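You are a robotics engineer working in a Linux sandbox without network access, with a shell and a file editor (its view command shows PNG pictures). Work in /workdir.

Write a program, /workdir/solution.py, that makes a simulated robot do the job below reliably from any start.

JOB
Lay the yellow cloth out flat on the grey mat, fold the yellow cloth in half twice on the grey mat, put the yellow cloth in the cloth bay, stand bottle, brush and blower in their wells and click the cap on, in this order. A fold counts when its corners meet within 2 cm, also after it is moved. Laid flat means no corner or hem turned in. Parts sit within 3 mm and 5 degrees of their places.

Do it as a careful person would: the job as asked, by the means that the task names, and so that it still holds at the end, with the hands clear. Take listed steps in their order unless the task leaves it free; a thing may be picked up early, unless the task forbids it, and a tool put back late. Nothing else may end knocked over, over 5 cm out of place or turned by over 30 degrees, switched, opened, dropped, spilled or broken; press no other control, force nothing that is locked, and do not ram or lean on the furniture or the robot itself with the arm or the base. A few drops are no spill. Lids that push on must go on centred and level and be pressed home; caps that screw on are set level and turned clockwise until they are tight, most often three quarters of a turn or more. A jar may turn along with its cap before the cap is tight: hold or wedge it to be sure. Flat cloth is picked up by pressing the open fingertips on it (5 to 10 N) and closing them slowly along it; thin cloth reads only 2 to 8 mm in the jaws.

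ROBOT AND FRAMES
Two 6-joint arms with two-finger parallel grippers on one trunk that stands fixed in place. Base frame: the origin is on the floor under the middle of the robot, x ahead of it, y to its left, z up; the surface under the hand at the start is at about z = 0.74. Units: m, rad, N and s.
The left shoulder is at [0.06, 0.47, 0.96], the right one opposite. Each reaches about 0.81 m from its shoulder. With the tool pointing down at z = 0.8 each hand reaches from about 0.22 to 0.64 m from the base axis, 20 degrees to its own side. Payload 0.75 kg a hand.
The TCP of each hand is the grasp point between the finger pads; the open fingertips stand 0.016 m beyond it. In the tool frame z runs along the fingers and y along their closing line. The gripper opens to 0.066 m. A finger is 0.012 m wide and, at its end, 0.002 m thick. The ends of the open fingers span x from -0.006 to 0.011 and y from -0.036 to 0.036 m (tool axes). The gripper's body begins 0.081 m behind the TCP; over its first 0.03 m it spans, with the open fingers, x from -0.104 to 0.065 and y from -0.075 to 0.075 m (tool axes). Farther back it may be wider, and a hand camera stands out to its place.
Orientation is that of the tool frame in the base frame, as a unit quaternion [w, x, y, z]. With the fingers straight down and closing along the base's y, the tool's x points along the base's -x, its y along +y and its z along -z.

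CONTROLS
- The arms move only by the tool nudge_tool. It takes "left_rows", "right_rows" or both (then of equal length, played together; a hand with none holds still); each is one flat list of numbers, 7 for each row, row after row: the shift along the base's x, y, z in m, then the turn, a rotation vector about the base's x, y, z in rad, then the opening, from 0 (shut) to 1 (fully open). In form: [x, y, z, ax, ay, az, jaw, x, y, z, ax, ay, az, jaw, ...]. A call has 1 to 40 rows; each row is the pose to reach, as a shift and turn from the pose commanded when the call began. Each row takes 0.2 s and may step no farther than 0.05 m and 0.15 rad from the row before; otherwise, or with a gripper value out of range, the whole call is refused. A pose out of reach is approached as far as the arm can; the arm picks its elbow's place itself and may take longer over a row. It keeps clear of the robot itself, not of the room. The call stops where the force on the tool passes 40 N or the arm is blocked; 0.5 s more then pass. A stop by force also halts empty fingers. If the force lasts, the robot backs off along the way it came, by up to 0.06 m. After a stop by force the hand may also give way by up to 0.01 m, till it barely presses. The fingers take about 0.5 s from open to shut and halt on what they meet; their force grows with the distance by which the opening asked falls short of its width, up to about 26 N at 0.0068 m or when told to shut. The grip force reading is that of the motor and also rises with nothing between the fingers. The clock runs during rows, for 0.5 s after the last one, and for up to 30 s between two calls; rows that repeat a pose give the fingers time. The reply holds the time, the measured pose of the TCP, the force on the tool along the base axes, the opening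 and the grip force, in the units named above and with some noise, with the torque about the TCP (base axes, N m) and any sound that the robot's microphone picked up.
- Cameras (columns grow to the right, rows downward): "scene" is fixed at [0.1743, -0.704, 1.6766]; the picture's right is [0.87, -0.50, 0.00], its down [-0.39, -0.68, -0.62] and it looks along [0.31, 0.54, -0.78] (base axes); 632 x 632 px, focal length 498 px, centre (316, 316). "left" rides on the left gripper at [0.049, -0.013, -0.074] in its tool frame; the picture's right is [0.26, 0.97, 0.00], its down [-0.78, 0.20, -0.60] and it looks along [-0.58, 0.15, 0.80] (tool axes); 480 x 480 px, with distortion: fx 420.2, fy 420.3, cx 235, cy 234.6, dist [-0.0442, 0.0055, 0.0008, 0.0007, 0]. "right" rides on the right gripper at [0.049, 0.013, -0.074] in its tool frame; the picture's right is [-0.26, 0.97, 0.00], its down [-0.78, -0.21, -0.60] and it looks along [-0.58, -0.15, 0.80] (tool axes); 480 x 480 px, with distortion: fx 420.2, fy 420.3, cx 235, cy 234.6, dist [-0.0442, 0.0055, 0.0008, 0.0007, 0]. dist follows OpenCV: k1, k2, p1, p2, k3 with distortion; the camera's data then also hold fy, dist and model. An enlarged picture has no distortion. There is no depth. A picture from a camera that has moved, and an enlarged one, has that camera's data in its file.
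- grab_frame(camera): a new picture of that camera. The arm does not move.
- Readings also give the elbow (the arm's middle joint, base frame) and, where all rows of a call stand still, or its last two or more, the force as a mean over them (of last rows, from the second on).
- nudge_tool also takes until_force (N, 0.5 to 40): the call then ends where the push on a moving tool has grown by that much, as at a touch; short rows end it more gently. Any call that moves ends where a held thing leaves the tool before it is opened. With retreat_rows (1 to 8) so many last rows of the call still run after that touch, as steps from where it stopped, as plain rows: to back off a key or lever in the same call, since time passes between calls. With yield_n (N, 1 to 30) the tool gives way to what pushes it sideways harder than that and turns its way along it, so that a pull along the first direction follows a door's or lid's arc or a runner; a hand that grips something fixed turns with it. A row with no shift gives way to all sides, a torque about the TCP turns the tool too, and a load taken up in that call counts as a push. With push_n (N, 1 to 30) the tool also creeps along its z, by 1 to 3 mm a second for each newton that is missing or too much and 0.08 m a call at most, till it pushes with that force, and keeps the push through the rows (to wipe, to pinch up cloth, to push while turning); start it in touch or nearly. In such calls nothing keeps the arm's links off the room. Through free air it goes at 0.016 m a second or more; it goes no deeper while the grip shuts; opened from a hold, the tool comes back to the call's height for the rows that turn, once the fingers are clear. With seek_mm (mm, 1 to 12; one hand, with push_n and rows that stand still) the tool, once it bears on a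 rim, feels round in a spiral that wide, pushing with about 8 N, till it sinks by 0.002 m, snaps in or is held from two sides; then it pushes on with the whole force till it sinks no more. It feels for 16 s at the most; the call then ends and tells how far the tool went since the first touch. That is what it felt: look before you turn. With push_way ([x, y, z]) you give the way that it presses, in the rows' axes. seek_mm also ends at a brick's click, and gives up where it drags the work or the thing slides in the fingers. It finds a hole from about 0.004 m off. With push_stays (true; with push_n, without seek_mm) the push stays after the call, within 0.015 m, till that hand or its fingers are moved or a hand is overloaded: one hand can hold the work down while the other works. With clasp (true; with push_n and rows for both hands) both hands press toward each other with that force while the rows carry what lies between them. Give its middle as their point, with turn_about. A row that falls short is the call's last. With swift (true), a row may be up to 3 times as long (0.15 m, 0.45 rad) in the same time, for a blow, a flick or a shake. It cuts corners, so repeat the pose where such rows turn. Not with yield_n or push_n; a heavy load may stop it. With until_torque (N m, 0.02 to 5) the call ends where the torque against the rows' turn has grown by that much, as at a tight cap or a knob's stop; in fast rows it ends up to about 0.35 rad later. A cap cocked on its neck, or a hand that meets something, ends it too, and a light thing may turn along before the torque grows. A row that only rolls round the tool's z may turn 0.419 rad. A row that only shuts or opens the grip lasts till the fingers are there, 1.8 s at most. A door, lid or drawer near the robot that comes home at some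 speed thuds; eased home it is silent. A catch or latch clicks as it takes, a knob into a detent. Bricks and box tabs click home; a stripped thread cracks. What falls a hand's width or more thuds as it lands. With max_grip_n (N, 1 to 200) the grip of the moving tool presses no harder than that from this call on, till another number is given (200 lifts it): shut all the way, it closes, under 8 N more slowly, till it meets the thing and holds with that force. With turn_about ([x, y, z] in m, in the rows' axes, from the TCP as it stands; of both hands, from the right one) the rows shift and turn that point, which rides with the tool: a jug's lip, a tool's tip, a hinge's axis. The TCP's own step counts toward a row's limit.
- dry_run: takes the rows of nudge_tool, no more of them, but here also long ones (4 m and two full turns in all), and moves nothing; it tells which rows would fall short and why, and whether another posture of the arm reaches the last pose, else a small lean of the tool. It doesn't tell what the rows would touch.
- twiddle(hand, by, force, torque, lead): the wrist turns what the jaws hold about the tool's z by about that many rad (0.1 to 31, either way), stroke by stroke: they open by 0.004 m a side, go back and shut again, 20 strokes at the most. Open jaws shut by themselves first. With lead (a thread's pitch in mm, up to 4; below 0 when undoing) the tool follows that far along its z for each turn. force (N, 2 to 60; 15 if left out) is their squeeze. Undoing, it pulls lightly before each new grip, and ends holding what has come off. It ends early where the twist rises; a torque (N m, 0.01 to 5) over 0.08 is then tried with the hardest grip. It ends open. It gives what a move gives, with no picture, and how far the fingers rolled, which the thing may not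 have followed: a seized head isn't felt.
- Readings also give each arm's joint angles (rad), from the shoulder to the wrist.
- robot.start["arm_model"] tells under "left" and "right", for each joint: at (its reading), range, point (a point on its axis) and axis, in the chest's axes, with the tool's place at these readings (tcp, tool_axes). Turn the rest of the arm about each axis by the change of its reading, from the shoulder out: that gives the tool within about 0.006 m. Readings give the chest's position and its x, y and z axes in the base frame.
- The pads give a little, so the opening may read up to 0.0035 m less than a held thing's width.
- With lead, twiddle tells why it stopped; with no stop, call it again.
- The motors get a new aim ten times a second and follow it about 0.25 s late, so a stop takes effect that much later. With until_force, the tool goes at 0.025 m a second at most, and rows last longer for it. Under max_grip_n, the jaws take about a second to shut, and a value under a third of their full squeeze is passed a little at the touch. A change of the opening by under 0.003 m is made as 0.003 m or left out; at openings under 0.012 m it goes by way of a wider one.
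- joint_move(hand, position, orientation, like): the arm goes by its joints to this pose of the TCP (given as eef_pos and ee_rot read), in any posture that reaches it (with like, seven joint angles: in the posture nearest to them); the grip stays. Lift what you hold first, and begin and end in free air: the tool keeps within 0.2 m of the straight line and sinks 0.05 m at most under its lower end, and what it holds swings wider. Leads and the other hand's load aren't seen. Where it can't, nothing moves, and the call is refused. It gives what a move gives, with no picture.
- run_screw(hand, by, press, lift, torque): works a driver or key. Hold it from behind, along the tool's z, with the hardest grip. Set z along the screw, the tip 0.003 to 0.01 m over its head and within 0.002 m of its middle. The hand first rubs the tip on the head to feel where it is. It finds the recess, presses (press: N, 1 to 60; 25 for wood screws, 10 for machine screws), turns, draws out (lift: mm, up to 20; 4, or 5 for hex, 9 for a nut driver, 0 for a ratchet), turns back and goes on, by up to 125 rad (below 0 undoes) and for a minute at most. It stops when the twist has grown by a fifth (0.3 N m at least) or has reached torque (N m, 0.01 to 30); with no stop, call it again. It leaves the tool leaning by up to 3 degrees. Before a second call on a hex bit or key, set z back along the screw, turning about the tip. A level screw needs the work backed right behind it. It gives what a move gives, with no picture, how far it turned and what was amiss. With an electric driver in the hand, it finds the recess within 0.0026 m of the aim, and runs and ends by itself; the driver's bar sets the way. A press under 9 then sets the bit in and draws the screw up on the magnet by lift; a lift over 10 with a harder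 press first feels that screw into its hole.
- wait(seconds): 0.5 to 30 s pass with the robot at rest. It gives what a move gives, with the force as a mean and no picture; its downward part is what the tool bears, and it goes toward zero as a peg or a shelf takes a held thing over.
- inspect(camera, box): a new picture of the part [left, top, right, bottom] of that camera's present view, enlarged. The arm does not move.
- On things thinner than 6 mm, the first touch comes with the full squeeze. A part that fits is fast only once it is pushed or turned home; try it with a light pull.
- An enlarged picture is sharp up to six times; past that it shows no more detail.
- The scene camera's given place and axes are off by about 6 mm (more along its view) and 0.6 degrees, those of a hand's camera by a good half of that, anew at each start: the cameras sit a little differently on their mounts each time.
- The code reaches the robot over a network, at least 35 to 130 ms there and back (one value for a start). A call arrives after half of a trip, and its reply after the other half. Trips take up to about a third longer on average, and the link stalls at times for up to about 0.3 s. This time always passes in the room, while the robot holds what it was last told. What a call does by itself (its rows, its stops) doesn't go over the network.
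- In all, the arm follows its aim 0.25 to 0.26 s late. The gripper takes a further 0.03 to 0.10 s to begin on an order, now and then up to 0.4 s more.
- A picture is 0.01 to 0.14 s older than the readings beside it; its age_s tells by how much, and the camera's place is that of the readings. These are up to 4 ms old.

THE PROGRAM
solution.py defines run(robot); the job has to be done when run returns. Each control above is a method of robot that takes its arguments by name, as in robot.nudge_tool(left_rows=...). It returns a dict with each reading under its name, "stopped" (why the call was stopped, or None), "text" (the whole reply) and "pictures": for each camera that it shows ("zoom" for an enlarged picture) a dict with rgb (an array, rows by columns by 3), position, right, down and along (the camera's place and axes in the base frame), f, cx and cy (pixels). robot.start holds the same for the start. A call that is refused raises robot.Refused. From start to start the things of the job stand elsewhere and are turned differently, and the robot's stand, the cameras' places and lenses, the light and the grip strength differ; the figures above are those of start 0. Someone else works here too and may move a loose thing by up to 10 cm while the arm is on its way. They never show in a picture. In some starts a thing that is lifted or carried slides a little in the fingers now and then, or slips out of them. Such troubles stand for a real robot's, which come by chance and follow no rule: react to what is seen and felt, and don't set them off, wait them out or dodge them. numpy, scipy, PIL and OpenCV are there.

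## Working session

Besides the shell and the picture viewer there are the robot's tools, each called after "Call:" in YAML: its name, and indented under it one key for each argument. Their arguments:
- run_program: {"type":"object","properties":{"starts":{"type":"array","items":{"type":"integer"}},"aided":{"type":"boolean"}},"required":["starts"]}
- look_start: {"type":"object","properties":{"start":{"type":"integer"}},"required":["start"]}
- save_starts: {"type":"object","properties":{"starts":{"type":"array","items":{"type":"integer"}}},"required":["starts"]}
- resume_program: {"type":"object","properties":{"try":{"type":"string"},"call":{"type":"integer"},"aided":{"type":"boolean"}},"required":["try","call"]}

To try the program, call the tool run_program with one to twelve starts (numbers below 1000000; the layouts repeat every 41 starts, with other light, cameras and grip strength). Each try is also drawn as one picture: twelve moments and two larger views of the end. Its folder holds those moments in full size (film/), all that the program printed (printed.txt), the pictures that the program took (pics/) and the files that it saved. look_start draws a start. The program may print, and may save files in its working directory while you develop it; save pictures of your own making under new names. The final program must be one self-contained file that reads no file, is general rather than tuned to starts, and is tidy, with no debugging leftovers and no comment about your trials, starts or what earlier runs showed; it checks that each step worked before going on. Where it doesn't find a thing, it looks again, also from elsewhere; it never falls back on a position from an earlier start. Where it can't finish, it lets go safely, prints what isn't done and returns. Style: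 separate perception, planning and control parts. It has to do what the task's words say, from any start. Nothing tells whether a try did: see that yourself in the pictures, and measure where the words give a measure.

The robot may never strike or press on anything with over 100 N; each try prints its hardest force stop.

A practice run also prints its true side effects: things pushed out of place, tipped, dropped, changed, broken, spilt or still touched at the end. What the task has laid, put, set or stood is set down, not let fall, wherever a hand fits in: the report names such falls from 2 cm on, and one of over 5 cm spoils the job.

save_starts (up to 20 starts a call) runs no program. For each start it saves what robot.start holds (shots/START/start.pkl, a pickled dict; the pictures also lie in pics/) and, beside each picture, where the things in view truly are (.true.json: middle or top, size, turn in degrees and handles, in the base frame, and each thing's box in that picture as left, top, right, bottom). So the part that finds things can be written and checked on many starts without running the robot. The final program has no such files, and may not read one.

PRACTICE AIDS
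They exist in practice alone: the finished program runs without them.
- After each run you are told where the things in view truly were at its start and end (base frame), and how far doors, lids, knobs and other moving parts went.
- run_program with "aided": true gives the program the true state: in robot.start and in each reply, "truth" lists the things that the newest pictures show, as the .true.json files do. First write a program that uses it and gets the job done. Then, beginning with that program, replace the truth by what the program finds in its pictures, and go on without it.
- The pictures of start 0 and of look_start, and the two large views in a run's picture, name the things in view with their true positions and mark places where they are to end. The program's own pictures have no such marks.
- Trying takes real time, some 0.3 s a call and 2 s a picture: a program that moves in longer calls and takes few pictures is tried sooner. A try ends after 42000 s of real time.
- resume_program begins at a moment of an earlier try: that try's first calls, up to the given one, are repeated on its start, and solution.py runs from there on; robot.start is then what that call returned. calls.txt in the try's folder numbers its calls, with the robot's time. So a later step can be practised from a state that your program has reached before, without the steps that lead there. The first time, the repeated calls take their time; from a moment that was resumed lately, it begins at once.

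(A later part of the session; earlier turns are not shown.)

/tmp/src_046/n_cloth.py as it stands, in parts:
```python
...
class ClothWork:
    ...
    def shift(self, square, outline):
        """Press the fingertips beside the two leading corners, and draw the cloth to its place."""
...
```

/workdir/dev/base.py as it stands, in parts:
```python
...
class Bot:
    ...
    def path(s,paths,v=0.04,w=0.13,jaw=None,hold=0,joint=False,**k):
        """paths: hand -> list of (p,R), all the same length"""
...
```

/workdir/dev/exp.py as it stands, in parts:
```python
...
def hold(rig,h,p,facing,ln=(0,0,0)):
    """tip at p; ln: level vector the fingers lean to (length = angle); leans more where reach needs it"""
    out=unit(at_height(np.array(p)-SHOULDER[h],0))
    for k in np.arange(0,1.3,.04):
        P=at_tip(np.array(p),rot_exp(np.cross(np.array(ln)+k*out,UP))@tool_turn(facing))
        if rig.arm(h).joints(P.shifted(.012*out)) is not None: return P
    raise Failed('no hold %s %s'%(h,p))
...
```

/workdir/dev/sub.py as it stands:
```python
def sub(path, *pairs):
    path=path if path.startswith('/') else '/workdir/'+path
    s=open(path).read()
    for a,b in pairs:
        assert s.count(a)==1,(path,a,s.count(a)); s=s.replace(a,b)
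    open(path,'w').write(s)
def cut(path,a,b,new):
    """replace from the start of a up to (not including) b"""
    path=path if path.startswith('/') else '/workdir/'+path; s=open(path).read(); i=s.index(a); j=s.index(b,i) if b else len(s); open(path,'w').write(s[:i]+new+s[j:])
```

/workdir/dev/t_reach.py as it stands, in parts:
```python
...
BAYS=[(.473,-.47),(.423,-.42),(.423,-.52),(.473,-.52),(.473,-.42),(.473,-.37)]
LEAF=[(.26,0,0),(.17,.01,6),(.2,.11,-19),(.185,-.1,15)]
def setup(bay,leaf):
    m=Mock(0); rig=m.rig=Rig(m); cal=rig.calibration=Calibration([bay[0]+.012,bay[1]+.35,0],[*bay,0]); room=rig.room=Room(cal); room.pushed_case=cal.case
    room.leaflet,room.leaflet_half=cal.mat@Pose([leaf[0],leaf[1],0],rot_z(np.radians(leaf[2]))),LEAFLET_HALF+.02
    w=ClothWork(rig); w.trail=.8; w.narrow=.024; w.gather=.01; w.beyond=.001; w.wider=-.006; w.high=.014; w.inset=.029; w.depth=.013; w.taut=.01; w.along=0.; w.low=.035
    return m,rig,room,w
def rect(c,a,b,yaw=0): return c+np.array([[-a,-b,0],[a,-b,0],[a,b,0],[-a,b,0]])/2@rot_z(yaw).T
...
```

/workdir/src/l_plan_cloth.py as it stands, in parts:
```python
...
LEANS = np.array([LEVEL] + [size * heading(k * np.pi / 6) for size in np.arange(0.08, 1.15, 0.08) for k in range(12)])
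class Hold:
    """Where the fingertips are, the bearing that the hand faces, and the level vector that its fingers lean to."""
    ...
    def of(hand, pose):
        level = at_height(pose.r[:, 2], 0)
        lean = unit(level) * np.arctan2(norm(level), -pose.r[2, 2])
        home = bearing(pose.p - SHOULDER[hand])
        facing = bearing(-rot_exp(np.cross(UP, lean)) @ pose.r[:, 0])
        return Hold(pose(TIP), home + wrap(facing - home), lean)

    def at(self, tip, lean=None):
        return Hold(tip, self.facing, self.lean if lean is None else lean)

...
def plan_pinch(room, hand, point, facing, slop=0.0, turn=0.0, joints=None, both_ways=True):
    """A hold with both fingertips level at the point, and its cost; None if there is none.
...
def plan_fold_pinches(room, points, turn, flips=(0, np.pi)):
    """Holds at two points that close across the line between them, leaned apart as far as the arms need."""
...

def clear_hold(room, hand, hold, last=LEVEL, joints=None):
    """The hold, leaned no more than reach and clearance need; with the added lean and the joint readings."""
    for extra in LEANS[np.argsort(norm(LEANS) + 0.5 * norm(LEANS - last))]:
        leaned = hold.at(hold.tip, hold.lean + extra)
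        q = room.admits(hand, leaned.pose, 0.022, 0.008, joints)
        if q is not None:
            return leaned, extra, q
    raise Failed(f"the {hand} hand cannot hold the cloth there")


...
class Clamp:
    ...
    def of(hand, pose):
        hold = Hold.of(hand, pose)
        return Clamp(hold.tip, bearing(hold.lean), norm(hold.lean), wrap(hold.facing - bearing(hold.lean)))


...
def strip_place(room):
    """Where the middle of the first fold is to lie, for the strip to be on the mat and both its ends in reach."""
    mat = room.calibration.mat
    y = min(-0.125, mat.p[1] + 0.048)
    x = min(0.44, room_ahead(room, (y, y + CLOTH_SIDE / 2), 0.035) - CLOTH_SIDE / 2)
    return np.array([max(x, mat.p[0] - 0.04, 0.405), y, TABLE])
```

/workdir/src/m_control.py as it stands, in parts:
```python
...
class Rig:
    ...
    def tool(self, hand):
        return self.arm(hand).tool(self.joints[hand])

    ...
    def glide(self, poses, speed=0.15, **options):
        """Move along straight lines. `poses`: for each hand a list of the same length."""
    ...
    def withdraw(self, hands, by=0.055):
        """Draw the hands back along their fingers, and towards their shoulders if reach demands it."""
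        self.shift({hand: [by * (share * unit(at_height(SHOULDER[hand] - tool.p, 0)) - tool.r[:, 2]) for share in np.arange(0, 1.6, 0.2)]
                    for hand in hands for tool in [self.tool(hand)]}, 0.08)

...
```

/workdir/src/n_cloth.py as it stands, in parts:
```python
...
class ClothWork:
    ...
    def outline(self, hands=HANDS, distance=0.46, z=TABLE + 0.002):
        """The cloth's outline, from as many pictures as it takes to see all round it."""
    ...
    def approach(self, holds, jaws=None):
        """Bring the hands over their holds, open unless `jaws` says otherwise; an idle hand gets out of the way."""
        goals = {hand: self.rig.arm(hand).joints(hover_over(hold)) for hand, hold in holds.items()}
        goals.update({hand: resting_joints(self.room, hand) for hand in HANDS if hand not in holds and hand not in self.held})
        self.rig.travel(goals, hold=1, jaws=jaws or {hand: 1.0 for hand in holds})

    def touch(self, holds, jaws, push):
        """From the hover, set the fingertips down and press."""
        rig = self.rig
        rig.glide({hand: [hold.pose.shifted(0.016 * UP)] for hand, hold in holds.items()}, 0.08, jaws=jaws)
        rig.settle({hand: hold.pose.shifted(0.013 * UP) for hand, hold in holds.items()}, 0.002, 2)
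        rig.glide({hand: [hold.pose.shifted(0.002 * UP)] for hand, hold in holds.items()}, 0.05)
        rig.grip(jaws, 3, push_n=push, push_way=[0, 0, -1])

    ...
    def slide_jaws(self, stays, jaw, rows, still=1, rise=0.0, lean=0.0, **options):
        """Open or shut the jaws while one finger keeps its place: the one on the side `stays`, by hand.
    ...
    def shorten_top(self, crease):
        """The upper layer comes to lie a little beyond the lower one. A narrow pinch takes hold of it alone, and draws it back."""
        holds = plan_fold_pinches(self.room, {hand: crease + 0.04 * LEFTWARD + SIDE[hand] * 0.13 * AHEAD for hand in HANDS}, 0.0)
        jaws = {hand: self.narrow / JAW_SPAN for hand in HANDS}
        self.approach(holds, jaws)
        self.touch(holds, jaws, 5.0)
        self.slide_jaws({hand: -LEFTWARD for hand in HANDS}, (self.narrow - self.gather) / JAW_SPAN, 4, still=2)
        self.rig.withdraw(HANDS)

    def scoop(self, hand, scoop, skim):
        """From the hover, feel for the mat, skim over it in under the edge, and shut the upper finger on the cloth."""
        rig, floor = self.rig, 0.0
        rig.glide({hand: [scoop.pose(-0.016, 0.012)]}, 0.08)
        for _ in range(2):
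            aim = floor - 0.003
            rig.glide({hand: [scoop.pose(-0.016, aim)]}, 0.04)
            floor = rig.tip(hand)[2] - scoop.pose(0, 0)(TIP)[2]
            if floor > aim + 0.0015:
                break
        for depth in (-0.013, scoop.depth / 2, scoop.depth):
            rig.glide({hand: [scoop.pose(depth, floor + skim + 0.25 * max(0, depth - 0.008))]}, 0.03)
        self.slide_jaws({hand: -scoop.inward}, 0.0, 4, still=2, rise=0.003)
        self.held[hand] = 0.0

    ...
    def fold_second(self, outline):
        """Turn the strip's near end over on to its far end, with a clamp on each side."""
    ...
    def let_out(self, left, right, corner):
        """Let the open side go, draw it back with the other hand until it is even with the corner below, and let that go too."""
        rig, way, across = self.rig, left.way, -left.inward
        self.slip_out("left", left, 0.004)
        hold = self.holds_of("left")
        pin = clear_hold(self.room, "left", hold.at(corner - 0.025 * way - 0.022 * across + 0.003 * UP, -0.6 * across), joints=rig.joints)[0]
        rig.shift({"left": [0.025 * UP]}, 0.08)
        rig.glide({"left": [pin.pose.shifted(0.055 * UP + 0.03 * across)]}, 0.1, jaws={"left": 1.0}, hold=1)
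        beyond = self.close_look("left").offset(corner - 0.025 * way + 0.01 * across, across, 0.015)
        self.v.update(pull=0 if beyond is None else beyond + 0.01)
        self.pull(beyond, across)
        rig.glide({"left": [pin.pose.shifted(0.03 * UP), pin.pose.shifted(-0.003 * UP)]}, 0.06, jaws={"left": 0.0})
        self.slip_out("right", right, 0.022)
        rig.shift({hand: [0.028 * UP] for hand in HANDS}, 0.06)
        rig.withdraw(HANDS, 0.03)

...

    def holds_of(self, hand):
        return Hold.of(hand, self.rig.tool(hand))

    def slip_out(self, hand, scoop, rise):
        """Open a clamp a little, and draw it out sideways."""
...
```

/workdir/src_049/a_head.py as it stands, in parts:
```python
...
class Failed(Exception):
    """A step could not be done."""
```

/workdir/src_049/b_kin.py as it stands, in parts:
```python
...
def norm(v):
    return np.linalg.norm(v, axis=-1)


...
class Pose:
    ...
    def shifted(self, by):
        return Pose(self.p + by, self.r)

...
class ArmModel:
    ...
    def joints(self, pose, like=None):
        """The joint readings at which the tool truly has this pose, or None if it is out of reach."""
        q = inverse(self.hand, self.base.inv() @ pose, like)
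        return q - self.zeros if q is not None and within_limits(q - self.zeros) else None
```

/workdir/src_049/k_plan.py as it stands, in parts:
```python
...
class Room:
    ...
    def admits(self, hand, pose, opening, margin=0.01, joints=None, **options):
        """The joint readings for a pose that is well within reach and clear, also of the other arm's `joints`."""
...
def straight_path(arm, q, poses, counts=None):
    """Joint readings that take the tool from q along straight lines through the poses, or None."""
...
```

```bash
cd /workdir; cat dev/devrun.py dev/runner.py; cat src/k_plan.py
```

```text
"""logging harness around src"""
import sys,time,traceback; sys.path.insert(0,'/workdir/dev')
from exp import *
import lib
class Log:
    def __init__(s,robot):
        s.robot=robot; s.truth={}; s.L=[]; s.t0=time.time(); s.f=open('log.txt','w'); s.g=open('trace.txt','w'); s.clock=0; s.n=0; s.stage='start'; s.rig=None; s.events=[]
        s.note(robot.start)
        for n in ('nudge_tool','wait','grab_frame','inspect'):
            def wrapf(f):
                def g(**k):
                    r=f(**k); s.n+=1; s.note(r); s.trace(k,r); return r
                return g
            setattr(robot,n,wrapf(getattr(robot,n)))
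        look=Rig.look
        def look2(rig,cam,box=None):
            v=look(rig,cam,box); s.L.append(dict(v=v,stage=s.stage,n=s.n,clock=s.clock,truth=dict(s.truth))); return v
        Rig.look=look2
    def note(s,r):
        s.clock=r.get('clock',s.clock)
        for t in r.get('truth') or []: s.truth[t['name']]=t
        if r.get('stopped'): s.p('STOP',r['stopped'])
        for k in r:
            if 'sound' in k or 'hear' in k: s.p('SOUND',k,r[k])
        if any(x in r.get('text','') for x in ('click','thud','sound','heard')): s.p('TEXT',[l for l in r['text'].split('\n') if any(x in l for x in ('click','thud','sound','heard'))],[k for k in r if not k.startswith(('left','right'))])
    def trace(s,k,r):
        if 'left_wrist_force' in r: print(s.n,'%.1f'%s.clock,{a:(len(b)//7 if a.endswith('rows') else b) for a,b in k.items()},*[(h[0],r3(r[h+'_eef_pos']),[round(x) for x in r[h+'_wrist_force']],r[h+'_opening']) for h in HANDS],r.get('stopped') or '',file=s.g,flush=True)
    def p(s,*a): print('[%d %.0f]'%(s.n,s.clock),' '.join(map(str,a)).replace('np.float64','').replace('np.True_','True').replace('np.False_','False'),file=s.f,flush=True)
    def P(s,*a): s.p(*a); print('[%.0f]'%s.clock,*a)
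    def mine(s,p): return s.rig.calibration.case(np.array(p)-np.r_[s.bay,0])
    def cloth(s):
        t=s.truth['yellow cloth']; return s.mine(t['own_corners']),t['lies_open']
    def wrap(s,cls,name,after=None,before=None):
        f=getattr(cls,name)
        def g(self,*a,**k):
            if before: before(self,*a,**k)
            try: r=f(self,*a,**k)
            except Exception as e: s.p(name,'raised',repr(e)); raise
            if after: after(self,r,*a,**k)
            return r
        setattr(cls,name,g)
    def zoom(s,c,r=.3):
        v=s.scene; px=v.project(c); h=min(r*v.focal[0]/norm(c-v.pose.p),315); px=np.clip(px,h,631-h)
        return s.rig.look('scene',[px[0]-h,px[1]-h,px[0]+h,px[1]+h])
    def save(s):
        out=[]
        for e in s.L:
            d=e['v'].__dict__.copy(); d['pose']=(d['pose'].p,d['pose'].r); d['read']=(d['read'].p,d['read'].r); d['rgb']=cv2.imencode('.png',d['rgb'])[1].tobytes()
            out.append({**{k:v for k,v in e.items() if k!='v'},'view':d})
        cal=s.rig.calibration; lf=s.rig.room.leaflet
        pickle.dump(dict(L=out,cal=(cal.rough,cal.errors,cal.covariance),bay=getattr(s,'bay',None),events=s.events,leaflet=(lf.p,lf.r)),open('dev.pkl','wb'))
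        print('real',round(time.time()-s.t0))
def load_dev(run):
    D=pickle.load(open(f'/workdir/runs/{run}/dev.pkl','rb'))
    cal=Calibration(D['cal'][0][:3],D['cal'][0][3:]); cal.adopt(D['cal'][1]); cal.covariance=D['cal'][2]; D['cal']=cal
    for e in D['L']:
        v=View.__new__(View); v.__dict__.update(e['view']); v.pose=Pose(*v.pose); v.read=Pose(*v.read); v.rgb=cv2.imdecode(np.frombuffer(v.rgb,np.uint8),1); e['v']=v
    D['mine']=lambda p: cal.case(np.array(p)-np.r_[D['bay'],0])
    return D
def dev_start(d,rig,parts=True):
    d.rig=rig; d.bay=np.array(d.truth['cloth bay']['top'][:2]); d.views=views=survey(rig); cal=rig.calibration
    d.scene=[v for v in views if v.camera=='scene'][0]; lf=rig.room.leaflet
    d.p('doubt',[round(cal.doubt(h,cal.mat([0,.1*-SIDE[h],.78]))*1000,1) for h in HANDS],len(views),len(cal.sightings),'leaflet',r3(cal.mat.inv()(lf.p)),round(np.degrees(bearing(lf.r[:,0]))))
    if parts: true_parts(d)
def true_shape(C):
    """side lengths, skew in degrees, heights"""
    K=C[np.argsort([bearing(c-C.mean(0)) for c in C])]; D=norm((K[:2]-K[2:])[:,:2])
    return 'sides',r3(norm((K-np.roll(K,-1,0))[:,:2])),'skew %.1f'%np.degrees((D[0]-D[1])/CLOTH_SIDE/2**.5),'z',r3(K[:,2]-TABLE),'at',r3(C.mean(0)[:2])
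def watch_cloth(d):
    def state(): C,o=d.cloth(); return r3(C),o
    def held(w): 
        C=d.cloth()[0]; return {h[0]:(int(norm(C-w.rig.tip(h)).argmin()),r3(norm(C-w.rig.tip(h)).min()),r3(w.rig.tip(h)),w.rig.opening[h]) for h in w.held}
    d.held=held
    def after_outline(w,o,*a,**k):
        C,op=d.cloth(); d.events.append(dict(kind='outline',stage=d.stage,n=d.n,points=o.points,known=o.known,centre=o.centre,area=o.area,C=C,open=op,tips=[(t.index,t.point,t.out,t.angles) for t in o.tips]))
        if d.stage=='spread' and o.area>.7*CLOTH_SIDE**2: d.p('outline area %.2f'%(o.area/CLOTH_SIDE**2),'open',op,*true_shape(C))
        else: d.p('outline area %.2f'%(o.area/CLOTH_SIDE**2),state(),[(round(t.score,2),int(norm(C-t.point).argmin()),r3(norm((C-t.point)[:,:2]).min())) for t in o.tips if t.score>.2])
        if d.stage!='spread':
            sh=Sheet(o); d.p('   sheet',r3(sh.sides),'ragged',r3(sh.ragged),'blunt',r3(sh.blunt))
    d.wrap(ClothWork,'outline',after_outline)
    d.wrap(Square,'faults',lambda q,r,a:d.p('   square support %.2f skew %.1f'%(q.support,np.degrees(q.skew)),'corners',r3(q.lack[::16]),'faults',{int(k):r3(q.lack[k]) for k in r}))
    d.wrap(ClothWork,'pinch',lambda w,r,*a,**k:d.p('pinched',held(w),state()),lambda w,holds,jaws,*a,**k:d.p('pinch',{h[0]:(r3(x.tip),round(x.facing,2),round(norm(x.lean),2),jaws[h]) for h,x in holds.items()}))
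    d.wrap(ClothWork,'carry',lambda w,r,*a,**k:d.p('carried',held(w),state()))
    d.wrap(ClothWork,'stretch',lambda w,r,*a,**k:d.p('stretched',r3(r),held(w)))
    d.wrap(ClothWork,'release',lambda w,r,*a,**k:d.p('released',state()))
    def laid(w,r,*a,**k): d.p('ACT spread_once',{a:round(float(b),3) for a,b in getattr(w,'v',{}).items()}); w.v={}
    d.wrap(ClothWork,'spread_once',laid)
    d.wrap(ClothWork,'draw',lambda w,r,o,q,m:d.p('ACT draw',r3((m-q.pose.p)[:2])))
    d.wrap(ClothWork,'unskew',lambda w,r,o,q,s:d.p('ACT unskew %.1f'%np.degrees(s)))
    d.wrap(ClothWork,'slip_out',lambda w,r,h,s,rise:(w.rig.look(h),d.p('slipped out',h,state())))
    d.wrap(ClothWork,'stroke',None,lambda w,S:d.p('stroke',{h[0]:(r3(a.tip[:2]),r3(b.tip[:2]),round(norm(a.lean),2)) for h,(a,b) in S.items()}))
    d.wrap(ClothWork,'pinch_edge',lambda w,r,*a,**k:d.p('pinched',held(w),state()),lambda w,*a:d.p('pinch edge',state()))
    d.wrap(ClothWork,'scoop',lambda w,r,h,s,k:(d.p('scooped',h,r3(w.rig.tip(h)),w.rig.opening[h],state()),w.rig.look(h)))
    def hang(rig,r,*a,**k):
        if d.work.held: d.p('hang',held(d.work),state()); d.zoom(np.mean([rig.tip(h) for h in d.work.held],0)-.1*UP,.27)
    d.wrap(Rig,'wait',hang)
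def misses(C):
    D=norm(C[:,None]-C[None]); return r3(D[np.triu_indices(4,1)])

def dev_resume(d,rig,run):
    """take the calibration of an earlier try"""
    d.rig=rig
    if isinstance(run,int): cal=load_cal(run); d.bay=cal.bay; pic=pickle.load(open(f'/workdir/dev/cal_{run}.pkl','rb'))[4]; lf=None
    else: D=load_dev(run); cal=D['cal']; d.bay=D['bay']; lf=Pose(*D['leaflet']); pic=pickle.load(open(f'/workdir/shots/{int(run.split("start")[1])}/start.pkl','rb'))['pictures']['scene']
    rig.calibration=cal; rig.room=Room(cal); d.scene=rig.view('scene',pic)
    for h in HANDS:
        if d.robot.start[h+'_grasp_force']>5: rig.jaw[h]=0.
    if lf is not None: rig.room.leaflet,rig.room.leaflet_half=lf,LEAFLET_HALF+.02
    rig.look('scene'); true_parts(d)
    if not isinstance(run,int): cal.grey=mat_grey([e['v'] for e in D['L'] if e['stage']=='start'][:12],cal)
def watch_parts(d):
    def true(n):
        t=d.truth.get(FULL[n]); 
        return (d.mine(t['centre']),round(t['tilt'],1)) if t else (np.zeros(3),None)
    def err(part): c,tilt=true(part.name); return 'err',(np.round((part.middle-c)*1e4)/10).tolist(),'tilt',tilt,'seen',round(np.degrees(np.arccos(np.clip(part.axis[2],-1,1))),1)
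    d.perr=err
    def case_err(w):
        t=d.truth['cloth bay']; c=d.mine(t['top']); return r3((w.room.case.p-c)[:2]),r3((c-w.calibration.case.p)[:2])
    d.wrap(PartWork,'examine',lambda w,r,n:d.p('examined',n,r3(w.calibration.case.inv()(r.middle)[:2]),*err(r)))
    d.wrap(PartWork,'search',lambda w,r,n:d.P('searched',n,*err(r)))
    d.wrap(PartWork,'pick',lambda w,r,g:d.p('picked',g.part.name,'pitch',g.pitch,'opening',w.rig.opening['right'],w.rig.reply['right_grasp_force'],'held',r3(w.held.p)))
    d.wrap(PartWork,'look_in_hand',lambda w,r,p,lifted=True:d.p('in hand' if lifted else 'gripped','case',case_err(w),(np.round(w.held.p*1e4)/10).tolist(),*err(Part(p.name,w.rig.tool('right')@w.held))))
    d.wrap(PartWork,'let_go',lambda w,r,g:d.p('let go',g.part.name,r3(w.calibration.case.inv()(w.room.parts[g.part.name].pose.p))))
    d.wrap(PartWork,'sits',lambda w,r,n,*a:d.P('sits',n,r,'true',(np.round((true(n)[0]-seat_of(w.room,n).middle)*1e4)/10).tolist(),true(n)[1]))
    d.wrap(PartWork,'find_case',lambda w,r:d.p('case',case_err(w)))
    d.wrap(PartWork,'press_cap'); d.wrap(PartWork,'sink'); d.wrap(PartWork,'set_aside')
import sys; sys.path.insert(0,'/workdir/dev')
from devrun import *
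def run(robot):
    seed=seed_of(); name=None
    for f in sorted(glob.glob(f'/workdir/queue/{seed}_*.py')):
        try: os.rename(f,f+'.taken'); name=f; break
        except OSError: pass
    code=open(name+'.taken').read() if name else open('/workdir/queue/all.py').read()
    open('job.py','w').write(code); print(name,time.strftime('%X'))
    d=Log(robot); rig=Rig(robot); G=dict(globals(),d=d,rig=rig,robot=robot,seed=seed,rng=np.random.default_rng(seed))
    try: exec(compile(open('/workdir/dev/jobs.py').read(),'jobs.py','exec'),G); exec(compile(code,'job.py','exec'),G)
    except Exception as e:
        d.P('ERR',[(f.filename.split("/")[-1],f.lineno) for f in traceback.extract_tb(sys.exc_info()[2])[1:] if 'devrun' not in f.filename],repr(e))
    finally: d.save()
# ======================================================================================================
# Planning: the room and paths through it
# ======================================================================================================
ARM_GAP = 0.03
LEAST_WRIST_BEND = 0.3  # nearer to straight, the wrist would have to spin
LEVEL = np.zeros(3)
AHEAD, LEFTWARD = heading(0), heading(np.pi / 2)


def finger_points(opening):
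    """Points on the edges of both fingers, in the tool frame."""
    tip = np.array([[-0.001, 0, 0.0155], [0.010, 0, 0.0155], [0.010, 0.003, 0.0155], [-0.001, 0.003, 0.0155]])
    root = np.array([[-0.022, 0.005, -0.046], [0.022, 0.005, -0.046], [0.022, 0.027, -0.046], [-0.022, 0.027, -0.046]])
    edges = np.linspace(tip, root, 7)
    points = np.vstack([edges.reshape(-1, 3), (edges[:, 2] + edges[:, 3]) / 2]) + [0, opening / 2, 0]
    return np.vstack([points, points * [1, -1, 1]])


class Room:
    """What the arms must keep clear of: the table, the platform, the case, the leaflet and the loose parts."""

    def __init__(self, calibration):
        self.calibration = calibration
        self.parts, self.bay_filled = {}, False
        self.pushed_case = None  # the case's frame, once it has been touched
        self.leaflet, self.leaflet_half = calibration.mat @ Pose([MAT_HALF - 0.075, 0, 0], np.eye(3)), 0.36

    @property
    def case(self):
        return self.pushed_case or self.calibration.case

    def on_table(self, point):
        """Whether a point is over the part of the table that the job's things can be on."""
        x, y, _ = self.calibration.case.inv()(point)
        before_leaflet = self.leaflet.inv()(point)[0] < 0 or abs(self.leaflet.inv()(point)[1]) > self.leaflet_half
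        return bool(-0.225 < x < 0.32 and -0.36 < y < 0.8 and before_leaflet)

    def distance(self, points, skip=()):
        """How far points are from all but the table."""
        in_case, (x, y, z) = self.case.inv()(points), self.leaflet.inv()(points).T
        before = (z - TABLE) * np.sin(LEAFLET_LEAN) - x * np.cos(LEAFLET_LEAN)
        gaps = [np.maximum(before, np.maximum(z - LEAFLET_TOP, np.abs(y) - self.leaflet_half))]
        if "case" not in skip:
            to_wall = BAY_HALF - np.abs(in_case[:, :2]).max(1)
            outside = np.minimum(box_distance(in_case, CASE_BOX, CASE_TOP), box_distance(in_case, BOARD_BOX, BOARD_TOP))
            gaps.append(np.where((to_wall > 0) & (not self.bay_filled), np.hypot(to_wall, np.maximum(z - CASE_TOP, 0)), outside))
        gaps += [part.distance(points) for name, part in self.parts.items() if name not in skip]
        return np.min(gaps, 0)

    def clearance(self, hand, q, opening=JAW_SPAN, skip=(), load=None):
        """The arm's least gap to the room; its fingers may touch the table. `load`: balls in the tool frame."""
        arm = self.calibration.arm[hand]
        tool = arm.tool(q)
        centres, radii = (column[FINGER_BALLS:-10] for column in robot_balls(arm, q))
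        gaps = [np.minimum(self.distance(centres, skip), centres[:, 2] - TABLE) - radii,
                box_distance(centres, (-1, PLATFORM_FRONT - 0.03, -1, 1), PLATFORM_TOP) - radii,
                self.distance(tool(finger_points(opening)), skip)]
        if load is not None:
            gaps.append(self.distance(tool(load[:, :3]), skip) - load[:, 3])
        return min(gap.min() for gap in gaps)

    def arms_apart(self, joints):
        (a, a_radii), (b, b_radii) = (robot_balls(self.calibration.arm[hand], joints[hand]) for hand in HANDS)
        return (norm(a[:, None] - b[None]) - a_radii[:, None] - b_radii[None]).min()

    def admits(self, hand, pose, opening, margin=0.01, joints=None, **options):
        """The joint readings for a pose that is well within reach and clear, also of the other arm's `joints`."""
        arm = self.calibration.arm[hand]
        q = arm.joints(pose)
        farther = pose.shifted(0.016 * unit(at_height(pose.p - SHOULDER[hand], 0)))
        if q is None or q[4] < LEAST_WRIST_BEND or arm.joints(farther) is None:
            return None
        if joints is not None and self.arms_apart({**joints, hand: q}) < ARM_GAP:
            return None
        return q if self.clearance(hand, q, opening, **options) >= margin else None


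def straight_path(arm, q, poses, counts=None):
    """Joint readings that take the tool from q along straight lines through the poses, or None."""
    path, last = [q], arm.tool(q)
    for k, pose in enumerate(poses):
        count = counts[k] if counts else steps_between(last, pose)
        for t in np.arange(1, count + 1) / count:
            q = arm.joints(last.towards(pose, t), path[-1])
            if q is None or np.abs(q - path[-1]).max() > 0.6:
                return None
            path.append(q)
        last = pose


def steps_between(a, b):
    shift, turn = a.gap(b)
    return int(max(shift / 0.015, turn / 0.06)) + 1


def joint_path(q, goal):
    return np.linspace(q, goal, int(np.abs(goal - q).max() / 0.04) + 2)


def stretch_paths(paths):
    """Resample the hands' paths to one length."""
    count = max(len(path) for path in paths.values())
    return {hand: resample(path, np.linspace(0, len(path) - 1, count)) for hand, path in paths.items()}


def resample(path, places):
    return np.column_stack([np.interp(places, np.arange(len(path)), column) for column in np.transpose(path)])


def free_paths(room, hand, q, goal, opening, load=None):
    """Paths from q to the goal's joints that keep clear of the room, the shortest first."""
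    arm = room.calibration.arm[hand]
    ends = [room.clearance(hand, end, opening, load=load) for end in (q, goal)]
    low = min(arm.tool(end).p[2] for end in (q, goal))
    for height in (0.0, 0.87, 0.93, 1.0, 1.07, 1.14):
        legs = []
        for end in (q, goal):
            pose = arm.tool(end)
            inward = unit(at_height(SHOULDER[hand] - pose.p, 0)) * max(0, height - pose.p[2])
            options = (straight_path(arm, end, [Pose(at_height(pose.p + share * inward, max(pose.p[2], height)), pose.r)])
                       for share in (0, 0.3, 0.7))
            legs.append(next((leg for leg in options if leg is not None), None))
        if legs[0] is None or legs[1] is None:
            continue
        across = joint_path(legs[0][-1], legs[1][-1])
        tight = [(legs[0], min(ends[0], 0.02) - 0.004), (across, min(*ends, 0.035) - 0.003),
                 (legs[1], min(ends[1], 0.02) - 0.004)]
        if (all(room.clearance(hand, step, opening, load=load) >= margin for leg, margin in tight for step in leg)
                and all(arm.tool(step).p[2] >= max(min(low, 0.9) - 0.01, 0.83) for step in across)):
            yield np.vstack([legs[0], across[1:], legs[1][-2::-1]])


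def looking_pose(hand, target, turn, distance):
    """The tool pose with this turn whose camera has the target in the free middle of its picture."""
    mount = CAMERA_MOUNT[hand]
    sight = turn @ mount.r @ unit([-0.03 * SIDE[hand], -0.14, 1])
    return Pose(target - distance * sight - turn @ mount.p, turn)


def plan_view(room, hand, target, distance, joints=None, swing=0.0, tilt=-0.3, roll=0.0, load=None):
    """Joint readings from which the hand's camera sees the target, as nearly as asked as the arm can; or None."""
    options = sorted(((abs(more) + 0.6 * abs(turn) + 5 * nearer, more, turn, nearer) for nearer in (0, 0.06, 0.12)
                      for more in (0, -0.15, 0.15, 0.3, 0.45, 0.6, 0.8, 1.0) for turn in (0, 0.4, -0.4, 0.9, -0.9)))
    for _, more, turn, nearer in options:
        facing = bearing(target - SHOULDER[hand]) + swing + turn
        pose = looking_pose(hand, target, tool_turn(facing, tilt + more, roll), max(distance - nearer, 0.17))
        q = room.admits(hand, pose, JAW_SPAN, 0.035, joints, load=load)
        if q is not None and pose.p[2] > TABLE + 0.06:
            return q
    return None


def resting_joints(room, hand):
    return room.calibration.arm[hand].joints(Pose([0.36, -0.42 * SIDE[hand], 1.07], tool_turn(0.0)))
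```

```bash
cd /workdir; cat dev/mock.py; cat dev/sub.py; sed -n 250,264p src/n_cloth.py
```

```text
"""kinematic stand-in for the robot: python mock.py START [file]"""
import sys,os,runpy; from copy import deepcopy; sys.path.insert(0,'/workdir/dev')
from lib import *
class Mock:
    class Refused(Exception): pass
    def __init__(s,seed):
        s.start=pickle.load(open(f'/workdir/shots/{seed}/start.pkl','rb')); V,s.T=shot(seed)
        s.start['truth']=list(s.T.values()); s.r={k:v for k,v in s.start.items() if k!='pictures'}
        s.q=rd_joints(s.start); s.held={}; s.t=0; s.n=0
        for h in HANDS: s.r[h+'_opening']=.066
    def reply(s,pics=None):
        r=dict(s.r); r['clock']=s.t; r['stopped']=None; r['pictures']=pics or {}; r['truth']=deepcopy(list(s.T.values())); s.n+=1
        for h in HANDS:
            q=s.q[h]*[SIDE[h],1,1,SIDE[h],1,SIDE[h]]; r[h+'_joint angles']=list(np.insert(q,2,0))
        return r
    def nudge_tool(s,**k):
        n=0
        for h in HANDS:
            if h+'_rows' not in k: continue
            rows=np.array(k[h+'_rows']).reshape(-1,7); assert 1<=len(rows)<=40; assert n in (0,len(rows)); n=len(rows)
            P0=forward(h,s.q[h]); last=P0
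            for row in rows:
                P=Pose(P0.p+row[:3],rot_exp(row[3:6])@P0.r); g=last.gap(P); assert g[0]<=.0505 and g[1]<=.151,('row too long',g); last=P
                q=inverse(h,P,s.q[h])
                if q is not None: s.q[h]=q
                else: print('mock: out of reach',h,P.p)
            C=s.T['yellow cloth']['own_corners']; tip=forward(h,s.q[h])(TIP)
            if rows[-1,6]<.02 and h not in s.held: s.held[h]=int(norm(np.array(C)-tip).argmin())
            if rows[-1,6]>.1: s.held.pop(h,None)
            if h in s.held: C[s.held[h]]=list(tip)
            s.r[h+'_opening']=max(.066*rows[-1,6],.003)
        s.t+=n*.2+.5
        return s.reply()
    def wait(s,seconds): s.t+=seconds; return s.reply()
    def grab_frame(s,camera):
        p=dict(s.start['pictures'][camera]); 
        if camera!='scene':
            P=forward(camera,s.q[camera])@CAMERA_MOUNT[camera]; p.update(position=P.p,right=P.r[:,0],down=P.r[:,1],along=P.r[:,2],rgb=p['rgb']*0+90)
            v=View(camera,p,s.q,None)
            if getattr(s,"rig",None): v.pose=s.rig.calibration.camera_pose(v)
            img=np.ascontiguousarray(p['rgb']); C=np.array(s.poly if getattr(s,'poly',None) is not None else s.T['yellow cloth']['own_corners']); C=at_height(C,TABLE); C=C[np.argsort([bearing(c-C.mean(0)) for c in C])]
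            pts=np.vstack([np.linspace(a,b,12) for a,b in zip(C,np.roll(C,-1,0))]); fill(img,v.project(pts),(200,170,30)); p['rgb']=img
        return s.reply({camera:p})
    def inspect(s,camera,box): return Mock.grab_frame(s,camera)
if __name__=='__main__':
    import traceback
    for seed in sys.argv[1].split(','):
        d=f'/tmp/mock_start{seed}'; os.makedirs(d,exist_ok=True); os.chdir(d); m=Mock(int(seed)); os.environ['MOCK']='1'
        print('== start',seed)
        try: runpy.run_path(sys.argv[2] if len(sys.argv)>2 else '/workdir/solution.py')['run'](m)
        except Exception: print([(f.filename.split("/")[-1],f.lineno) for f in traceback.extract_tb(sys.exc_info()[2])[1:]],repr(sys.exc_info()[1]))
        print('sim',round(m.t),'calls',m.n)
def sub(path, *pairs):
    path=path if path.startswith('/') else '/workdir/'+path
    s=open(path).read()
    for a,b in pairs:
        assert s.count(a)==1,(path,a,s.count(a)); s=s.replace(a,b)
    open(path,'w').write(s)
def cut(path,a,b,new):
    """replace from the start of a up to (not including) b"""
    path=path if path.startswith('/') else '/workdir/'+path; s=open(path).read(); i=s.index(a); j=s.index(b,i) if b else len(s); open(path,'w').write(s[:i]+new+s[j:])
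            if span > 0.33:
                self.carry([self.corner_holds(np.array([middle[0], -0.02, 0]) + 0.04 * out, out, span, 0.012)])
                self.worn, self.opposite = [self.rig.tip(hand) - 0.015 * SIDE[hand] * LEFTWARD for hand in HANDS], True
                self.turned = False
                self.release(0.6)
                return
        self.turned = not self.turned
        way = -out if self.turned else out
        self.v = dict(flip=self.turned, away=way[0] > 0, span=span, **{hand[0]: tips is not None and tips[hand].square for hand in HANDS})
        for end, travel in lay_places(self.room, way):
            ends = self.corner_holds(end, out, span - 0.006, 0.016 if self.turned else 0.006)
            if can_hold(self.room, ends):
                break
        self.lay(ends, way, 0.275 if self.turned else 0.285, travel, 0.3 * (way[0] < 0), 1.25, 0.15)
        self.worn = [end.tip + 0.01 * unit(way - SIDE[hand] * LEFTWARD) for hand, end in ends.items()]
```

```bash
cd /workdir/dev; sed -i 's/w.trail=.8;/w.trail=.45;/' t_reach.py; python - <<'E'
from sub import *
sub('src/n_cloth.py',
("""        holds = plan_fold_pinches(self.room, {hand: crease + 0.04 * LEFTWARD + SIDE[hand] * 0.13 * AHEAD for hand in HANDS}, 0.0)
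""","""        holds = plan_shortening(self.room, crease)
"""),
("""        hold = self.holds_of("left")
        pin = clear_hold(self.room, "left", hold.at(corner - 0.025 * way - 0.022 * across + 0.003 * UP, -0.6 * across), joints=rig.joints)[0]
        rig.shift({"left": [0.025 * UP]}, 0.08)
        rig.glide({"left": [pin.pose.shifted(0.055 * UP + 0.03 * across)]}, 0.1, jaws={"left": 1.0}, hold=1)
""","""        pin, over = plan_corner_pin(self.room, Hold.of("left", rig.tool("left")), corner, way, across, rig.joints)
        rig.shift({"left": [0.025 * UP + share * across for share in (0, 0.01, 0.02)]}, 0.08)
        rig.glide({"left": [over]}, 0.1, jaws={"left": 1.0}, hold=1)
"""),
("""[pin.pose.shifted(0.03 * UP), pin.pose.shifted(-0.003 * UP)]""","""[pin.shifted(0.02 * UP), pin.shifted(-0.003 * UP)]"""),
("""    def holds_of(self, hand):
        return Hold.of(hand, self.rig.tool(hand))

""",""))
sub('src/l_plan_cloth.py',
("""def clear_hold(room""","""def plan_shortening(room, crease):
    \"\"\"Holds beside both ends of the first fold, which close across it.\"\"\"
    for near, far in sorted(product(np.arange(0.13, 0.06, -0.015), repeat=2), key=sum, reverse=True):
        try:
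            return plan_fold_pinches(room, {"left": crease + 0.04 * LEFTWARD - near * AHEAD, "right": crease + 0.04 * LEFTWARD + far * AHEAD}, 0.0)
        except Failed:
            pass
    raise Failed("the cloth is out of reach")


def plan_corner_pin(room, hold, corner, way, across, joints):
    \"\"\"Poses for the left hand to press on the cloth beside a corner, and to look at that corner from; turned about as it is.\"\"\"
    for back, extra in product((0.025, 0.04, 0.055), LEANS[norm(LEANS) < 0.5]):
        pin = hold.at(corner - back * way - 0.022 * across + 0.003 * UP, hold.lean + extra).pose
        over = pin.shifted(0.025 * UP - 0.04 * pin.r[:, 2])
        if all(room.admits("left", pose, opening, 0.004, joints) is not None
               for pose, opening in ((pin, 0.0), (pin.shifted(0.02 * UP), 0.0), (over, JAW_SPAN))):
            return pin, over
    raise Failed("the cloth's corner is out of reach")


def clear_hold(room"""))
E
time python t_reach.py 0125 01
```

```text
(0.473, -0.47) (0.26, 0, 0) [0.451 0.472 0.445] flip 20/0.8 [0.612 0.068] lay 23/0.7 draw+ 14/0.4 un 11/0.2 un 13/0.2 [array([-0.02, -0.34]), array([0.13, 0.52])] **f1: the cloth is out of reach @['fold_first', 'shorten_top', 'plan_shortening']** **f2: a pose is out of reach @['fold_second', 'let_out', 'glide']** st 28/0.3
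(0.473, -0.47) (0.17, 0.01, 6) [0.451 0.462 0.445] flip 20/0.8 [0.602 0.068] **lay: the corner is no longer there @['<lambda>', 'spread_once', 'pinch_tips']** draw+ 13/0.2 un 11/0.1 un 13/0.2 [array([-0.01, -0.44]), array([0.13, 0.52])] **f1: the cloth is out of reach @['fold_first', 'shorten_top', 'plan_shortening']** **f2: a pose is out of reach @['fold_second', 'let_out', 'glide']** st 28/0.3
(0.423, -0.42) (0.26, 0, 0) [0.401 0.465 0.44 ] flip 21/0.8 [0.612 0.103] lay 23/0.7 draw+ 18/0.2 un 13/0.2 un 13/0.2 [array([-0.02, -0.34]), array([0.07, 0.49])] **f1: the cloth is out of reach @['fold_first', 'shorten_top', 'plan_shortening']** **f2: a pose is out of reach @['fold_second', 'let_out', 'glide']** st 27/0.3
(0.423, -0.42) (0.17, 0.01, 6) [0.401 0.413 0.405] flip 21/0.5 [0.554 0.103] lay 22/0.5 draw+ 16/0.1 un 11/0.1 un 13/0.1 [array([-0.  , -0.29]), array([0.09, 0.5 ])] **f1: the cloth is out of reach @['fold_first', 'shorten_top', 'plan_shortening']** f2 59/0.8 st 26/0.2
(0.423, -0.52) (0.26, 0, 0) [0.401 0.435 0.44 ] flip 21/0.6 [0.597 0.018] lay 23/0.5 draw+ 14/0.2 un 11/0.2 un 14/0.2 [array([-0.02, -0.34]), array([0.07, 0.49])] **f1: the cloth is out of reach @['fold_first', 'shorten_top', 'plan_shortening']** **f2: a pose is out of reach @['fold_second', 'let_out', 'glide']** st 28/0.3
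(0.423, -0.52) (0.17, 0.01, 6) [0.401 0.411 0.405] flip 21/0.7 [0.552 0.018] lay 21/0.5 draw+ 13/0.1 un 11/0.1 un 13/0.1 [array([-0.  , -0.29]), array([0.15, 0.44])] **f1: the cloth is out of reach @['fold_first', 'shorten_top', 'plan_shortening']** f2 59/0.8 st 27/0.2
(0.473, -0.37) (0.26, 0, 0) [0.451 0.515 0.445] flip 21/0.6 [0.612 0.103] lay 23/0.5 draw+ 19/0.2 un 12/0.1 un 14/0.2 [array([ 0.  , -0.46]), array([0.13, 0.52])] **f1: the cloth is out of reach @['fold_first', 'shorten_top', 'plan_shortening']** **f2: a pose is out of reach @['fold_second', 'let_out', 'glide']** st 27/0.2
(0.473, -0.37) (0.17, 0.01, 6) [0.451 0.465 0.445] flip 20/0.5 [0.609 0.103] lay 22/0.5 draw+ 16/0.1 un 13/0.1 un 13/0.1 [array([ 0.01, -0.46]), array([0.07, 0.49])] **f1: the cloth is out of reach @['fold_first', 'shorten_top', 'plan_shortening']** **f2: a pose is out of reach @['fold_second', 'let_out', 'glide']** st 27/0.2
real	0m59.502s
user	0m58.331s
sys	0m2.431s
```

```bash
cd /workdir/dev; cat > /tmp/dbg.py <<'E'
import sys; sys.path.insert(0,'/workdir/dev')
from t_reach import *
m,rig,room,w=setup(BAYS[0],LEAF[0]); S=CLOTH_SIDE
def put(P): m.poly=P; w.middle=P.mean(0); return w.outline()
o=put(rect(strip_place(room)+.07*LEFTWARD,S,STRIP_WIDTH))
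g=rig.glide
def glide(poses,*a,**k):
    try: return g(poses,*a,**k)
    except Failed:
        for h,ps in poses.items():
            H=Hold.of(h,rig.tool(h)); print(h,'now',H.tip,H.facing,H.lean,rig.joints[h])
            for p in ps: H=Hold.of(h,p); print('  to',H.tip,H.facing,H.lean,rig.arm(h).joints(p),rig.arm(h).joints(p,rig.joints[h]))
        raise
rig.glide=glide
np.set_printoptions(precision=3,suppress=True)
try: w.fold_second(o)
except Failed: traceback.print_exc(limit=-3)
print(w.v)
E
python /tmp/dbg.py; sed -n 1,180p ../src/b_kin.py | grep -n "def \|class "
```

```text
left now [0.558 0.022 0.789] -3.1585765480899544 [ 0.367 -0.88   0.   ] [-0.591  0.922  1.296 -1.457  0.469 -2.491]
  to [0.546 0.019 0.799] -3.1590867999220142 [ 0.37  -0.563  0.   ] [-0.693  0.864  1.204 -0.425  0.458  2.79 ] [-0.693  0.864  1.204 -0.425  0.458  2.79 ]
{'first': array([-0.   , -0.004,  0.   ]), 'second': array([0., 0., 0.]), 'back': np.float64(0.0), 'tail': array([-0.029,  0.015]), 'apart': np.float64(0.10886730760019914), 'goal': array([0., 0., 0.])}
13:def unit(v):
18:def norm(v):
22:def at_height(xy, z):
27:def bearing(v):
31:def heading(angle):
35:def wrap(angle, period=2 * np.pi):
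39:def box_distance(points, box, top):
46:def rot_y(a):
51:def rot_z(a):
56:def rot_exp(v):
60:def rot_log(r):
64:class Pose:
67:    def __init__(self, p, r):
70:    def __matmul__(self, other):
73:    def __call__(self, points):
76:    def inv(self):
79:    def shifted(self, by):
82:    def towards(self, other, t):
85:    def gap(self, other):
91:def camera_mount(hand):
101:def tool_turn(facing, tilt=0.0, roll=0.0):
106:def arm_frames(hand, q):
121:def forward(hand, q):
125:def inverse(hand, pose, like=None):
141:def within_limits(q):
145:def servo_lead(hand, q):
160:class ArmModel:
164:    def __init__(self, hand, errors):
171:    def tool(self, q):
174:    def true_tool(self, q, read):
177:    def joints(self, pose, like=None):Traceback (most recent call last):
  File "/workdir/src/n_cloth.py", line 448, in let_out
    rig.glide({"left": [over]}, 0.1, jaws={"left": 1.0}, hold=1)
    ~~~~~~~~~^^^^^^^^^^^^^^^^^^^^^^^^^^^^^^^^^^^^^^^^^^^^^^^^^^^
  File "/tmp/dbg.py", line 8, in glide
    try: return g(poses,*a,**k)
                ~^^^^^^^^^^^^^^
  File "/workdir/src/m_control.py", line 125, in glide
    raise Failed("a pose is out of reach")
lib.Failed: a pose is out of reach
```

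```bash
cd /workdir/dev; python - <<'E'
from sub import *
sub('src/n_cloth.py',
("""        pin, over = plan_corner_pin(self.room, Hold.of("left", rig.tool("left")), corner, way, across, rig.joints)
        rig.shift({"left": [0.025 * UP + share * across for share in (0, 0.01, 0.02)]}, 0.08)
""","""        rig.shift({"left": [0.025 * UP + share * across for share in (0, 0.01, 0.02)]}, 0.08)
        pin, over = plan_corner_pin(self.room, rig.joints, corner, way, across)
"""))
cut('src/l_plan_cloth.py','def plan_shortening','def clear_hold','''def plan_corner_pin(room, joints, corner, way, across):
    """Poses for the left hand, turned about as it is, to press on the cloth beside a corner and to look at that corner from."""
    arm = room.calibration.arm["left"]
    hold = Hold.of("left", arm.tool(joints["left"]))
    for back, turn, extra in product((0.025, 0.04, 0.055), (0, 0.3, 0.6), LEANS[norm(LEANS) < 0.4]):
        pin = Hold(corner - back * way - 0.022 * across + 0.003 * UP, hold.facing + turn, hold.lean + extra).pose
        over = pin.shifted(0.025 * UP - 0.04 * pin.r[:, 2])
        if (all(room.admits("left", pose, opening, 0.004, joints) is not None for pose, opening in ((pin, 0.0), (over, JAW_SPAN)))
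                and straight_path(arm, joints["left"], [over, pin.shifted(0.02 * UP), pin.shifted(-0.003 * UP), pin.shifted(0.028 * UP)]) is not None):
            return pin, over
    raise Failed("the cloth's corner is out of reach")


''')
cut('src/n_cloth.py','''        holds = plan_shortening''','    def scoop','''        for along in (0.125, -0.125):
            plan = plan_pinch(self.room, "right", crease + 0.04 * LEFTWARD + along * AHEAD, 0.0)
            if plan:
                jaws = {"right": self.narrow / JAW_SPAN}
                self.approach({"right": plan[0]}, jaws)
                self.touch({"right": plan[0]}, jaws, 5.0)
                self.slide_jaws({"right": -LEFTWARD}, (self.narrow - self.gather) / JAW_SPAN, 4, still=2)
                self.rig.withdraw(["right"])

''')
E
time python t_reach.py 0125 01
```

```text
(0.473, -0.47) (0.26, 0, 0) [0.451 0.472 0.445] flip 20/0.9 [0.612 0.068] lay 23/1.1 draw+ 14/0.4 un 11/0.3 un 13/0.4 [array([-0.02, -0.34]), array([0.13, 0.52])] f1 46/1.2 **f2: the cloth's corner is out of reach @['fold_second', 'let_out', 'plan_corner_pin']** st 28/0.3
(0.473, -0.47) (0.17, 0.01, 6) [0.451 0.462 0.445] flip 20/0.8 [0.602 0.068] **lay: the corner is no longer there @['<lambda>', 'spread_once', 'pinch_tips']** draw+ 13/0.2 un 11/0.2 un 13/0.2 [array([-0.01, -0.44]), array([0.13, 0.52])] f1 46/0.8 **f2: the cloth's corner is out of reach @['fold_second', 'let_out', 'plan_corner_pin']** st 28/0.6
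(0.423, -0.42) (0.26, 0, 0) [0.401 0.465 0.44 ] flip 21/0.8 [0.612 0.103] lay 23/0.8 draw+ 18/0.3 un 13/0.2 un 13/0.2 [array([-0.02, -0.34]), array([0.07, 0.49])] f1 50/0.9 f2 58/1.9 st 27/0.4
(0.423, -0.42) (0.17, 0.01, 6) [0.401 0.413 0.405] flip 21/0.8 [0.554 0.103] lay 22/0.8 draw+ 16/0.2 un 11/0.1 un 13/0.2 [array([-0.  , -0.29]), array([0.09, 0.5 ])] f1 50/0.8 f2 58/1.2 st 26/0.3
(0.423, -0.52) (0.26, 0, 0) [0.401 0.435 0.44 ] flip 21/0.8 [0.597 0.018] lay 23/0.7 draw+ 14/0.2 un 11/0.2 un 14/0.2 [array([-0.02, -0.34]), array([0.07, 0.49])] f1 47/0.7 f2 58/1.3 st 28/0.4
(0.423, -0.52) (0.17, 0.01, 6) [0.401 0.411 0.405] flip 21/0.8 [0.552 0.018] lay 21/0.7 draw+ 13/0.2 un 11/0.2 un 13/0.2 [array([-0.  , -0.29]), array([0.15, 0.44])] f1 47/0.6 f2 58/1.0 st 27/0.4
(0.473, -0.37) (0.26, 0, 0) [0.451 0.515 0.445] flip 21/0.8 [0.612 0.103] lay 23/0.7 draw+ 19/0.3 un 12/0.2 un 14/0.2 [array([ 0.  , -0.46]), array([0.13, 0.52])] f1 46/0.7 **f2: the cloth's corner is out of reach @['fold_second', 'let_out', 'plan_corner_pin']** st 27/0.3
(0.473, -0.37) (0.17, 0.01, 6) [0.451 0.465 0.445] flip 20/0.6 [0.609 0.103] lay 22/0.6 draw+ 16/0.2 un 13/0.2 un 13/0.2 [array([ 0.01, -0.46]), array([0.07, 0.49])] f1 50/0.8 **f2: the cloth's corner is out of reach @['fold_second', 'let_out', 'plan_corner_pin']** st 27/0.3
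real	1m17.115s
user	1m15.027s
sys	0m3.156s
```

```bash
cd /workdir/dev; cat > /tmp/dbg2.py <<'E'
import sys; sys.path.insert(0,'/workdir/dev')
from t_reach import *
m,rig,room,w=setup(BAYS[0],LEAF[0]); S=CLOTH_SIDE
arm=rig.arm('left'); q0=np.array([-0.591,0.922,1.296,-1.457,0.469,-2.491]); hold=Hold.of('left',arm.tool(q0))
corner=strip_place(room)+.07*LEFTWARD+[S/2,STRIP_WIDTH/2,0]; print(corner,hold.tip,hold.facing,hold.lean)
np.set_printoptions(precision=2,suppress=True)
for turn in (-.3,0,.4,.8,1.2):
  for lean in ([.37,-.88],[.2,-.9],[0,-.9],[0,-.7],[.2,-.6],[.4,-.5],[.2,-.3],[.5,-1.]):
    pin=Hold(corner-[.025,.022,-.003],hold.facing+turn,np.r_[lean,0]).pose; over=pin.shifted(.025*UP-.04*pin.r[:,2])
    print(turn,lean,arm.joints(pin),room.admits('left',pin,0,.004) is not None,room.admits('left',over,JAW_SPAN,.004) is not None,straight_path(arm,q0,[over]) is not None,straight_path(arm,q0,[over,pin]) is not None)
E
python /tmp/dbg2.py
```

```text
[0.6025 0.0215 0.74  ] [0.5588 0.0217 0.7894] -3.1582436939211513 [ 0.3683 -0.8795  0.    ]
-0.3 [0.37, -0.88] [-0.6   1.12  1.06 -1.39  0.46 -2.27] False True True True
-0.3 [0.2, -0.9] None False True True False
-0.3 [0, -0.9] None False False True False
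-0.3 [0, -0.7] None False False False False
-0.3 [0.2, -0.6] None False False False False
-0.3 [0.4, -0.5] [-0.71  1.12  0.87 -0.23  0.53  2.91] False False False False
-0.3 [0.2, -0.3] None False False False False
-0.3 [0.5, -1.0] [-0.61  1.13  1.17 -2.    0.49 -1.65] False True True True
0 [0.37, -0.88] [-0.61  1.12  1.06 -1.39  0.46 -2.58] False True True True
0 [0.2, -0.9] None False True True False
0 [0, -0.9] None False False False False
0 [0, -0.7] None False False False False
0 [0.2, -0.6] None False True False False
0 [0.4, -0.5] [-0.71  1.12  0.87 -0.22  0.53  2.61] False True False False
0 [0.2, -0.3] None False False False False
0 [0.5, -1.0] [-0.61  1.13  1.17 -2.    0.49 -1.95] False True True True
0.4 [0.37, -0.88] None False False True False
0.4 [0.2, -0.9] None False False False False
0.4 [0, -0.9] None False False False False
0.4 [0, -0.7] None False False False False
0.4 [0.2, -0.6] None False True False False
0.4 [0.4, -0.5] [-0.71  1.12  0.86 -0.22  0.54  2.2 ] False True False False
0.4 [0.2, -0.3] None False False False False
0.4 [0.5, -1.0] [-0.61  1.13  1.17 -2.    0.49 -2.35] False True True True
0.8 [0.37, -0.88] [-0.61  1.12  1.05 -1.37  0.46  2.88] False False False False
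0.8 [0.2, -0.9] None False True False False
0.8 [0, -0.9] None False False False False
0.8 [0, -0.7] None False False False False
0.8 [0.2, -0.6] None False True False False
0.8 [0.4, -0.5] [-0.71  1.13  0.85 -0.22  0.54  1.8 ] False True False False
0.8 [0.2, -0.3] None False False False False
0.8 [0.5, -1.0] [-0.61  1.12  1.17 -1.99  0.49 -2.76] False True True True
1.2 [0.37, -0.88] [-0.61  1.12  1.04 -1.36  0.46  2.47] False True False False
1.2 [0.2, -0.9] None False True False False
1.2 [0, -0.9] None False False False False
1.2 [0, -0.7] None False False False False
1.2 [0.2, -0.6] None False True False False
1.2 [0.4, -0.5] [-0.71  1.13  0.84 -0.21  0.55  1.4 ] False True False False
1.2 [0.2, -0.3] None False False False False
1.2 [0.5, -1.0] None False False False False
```

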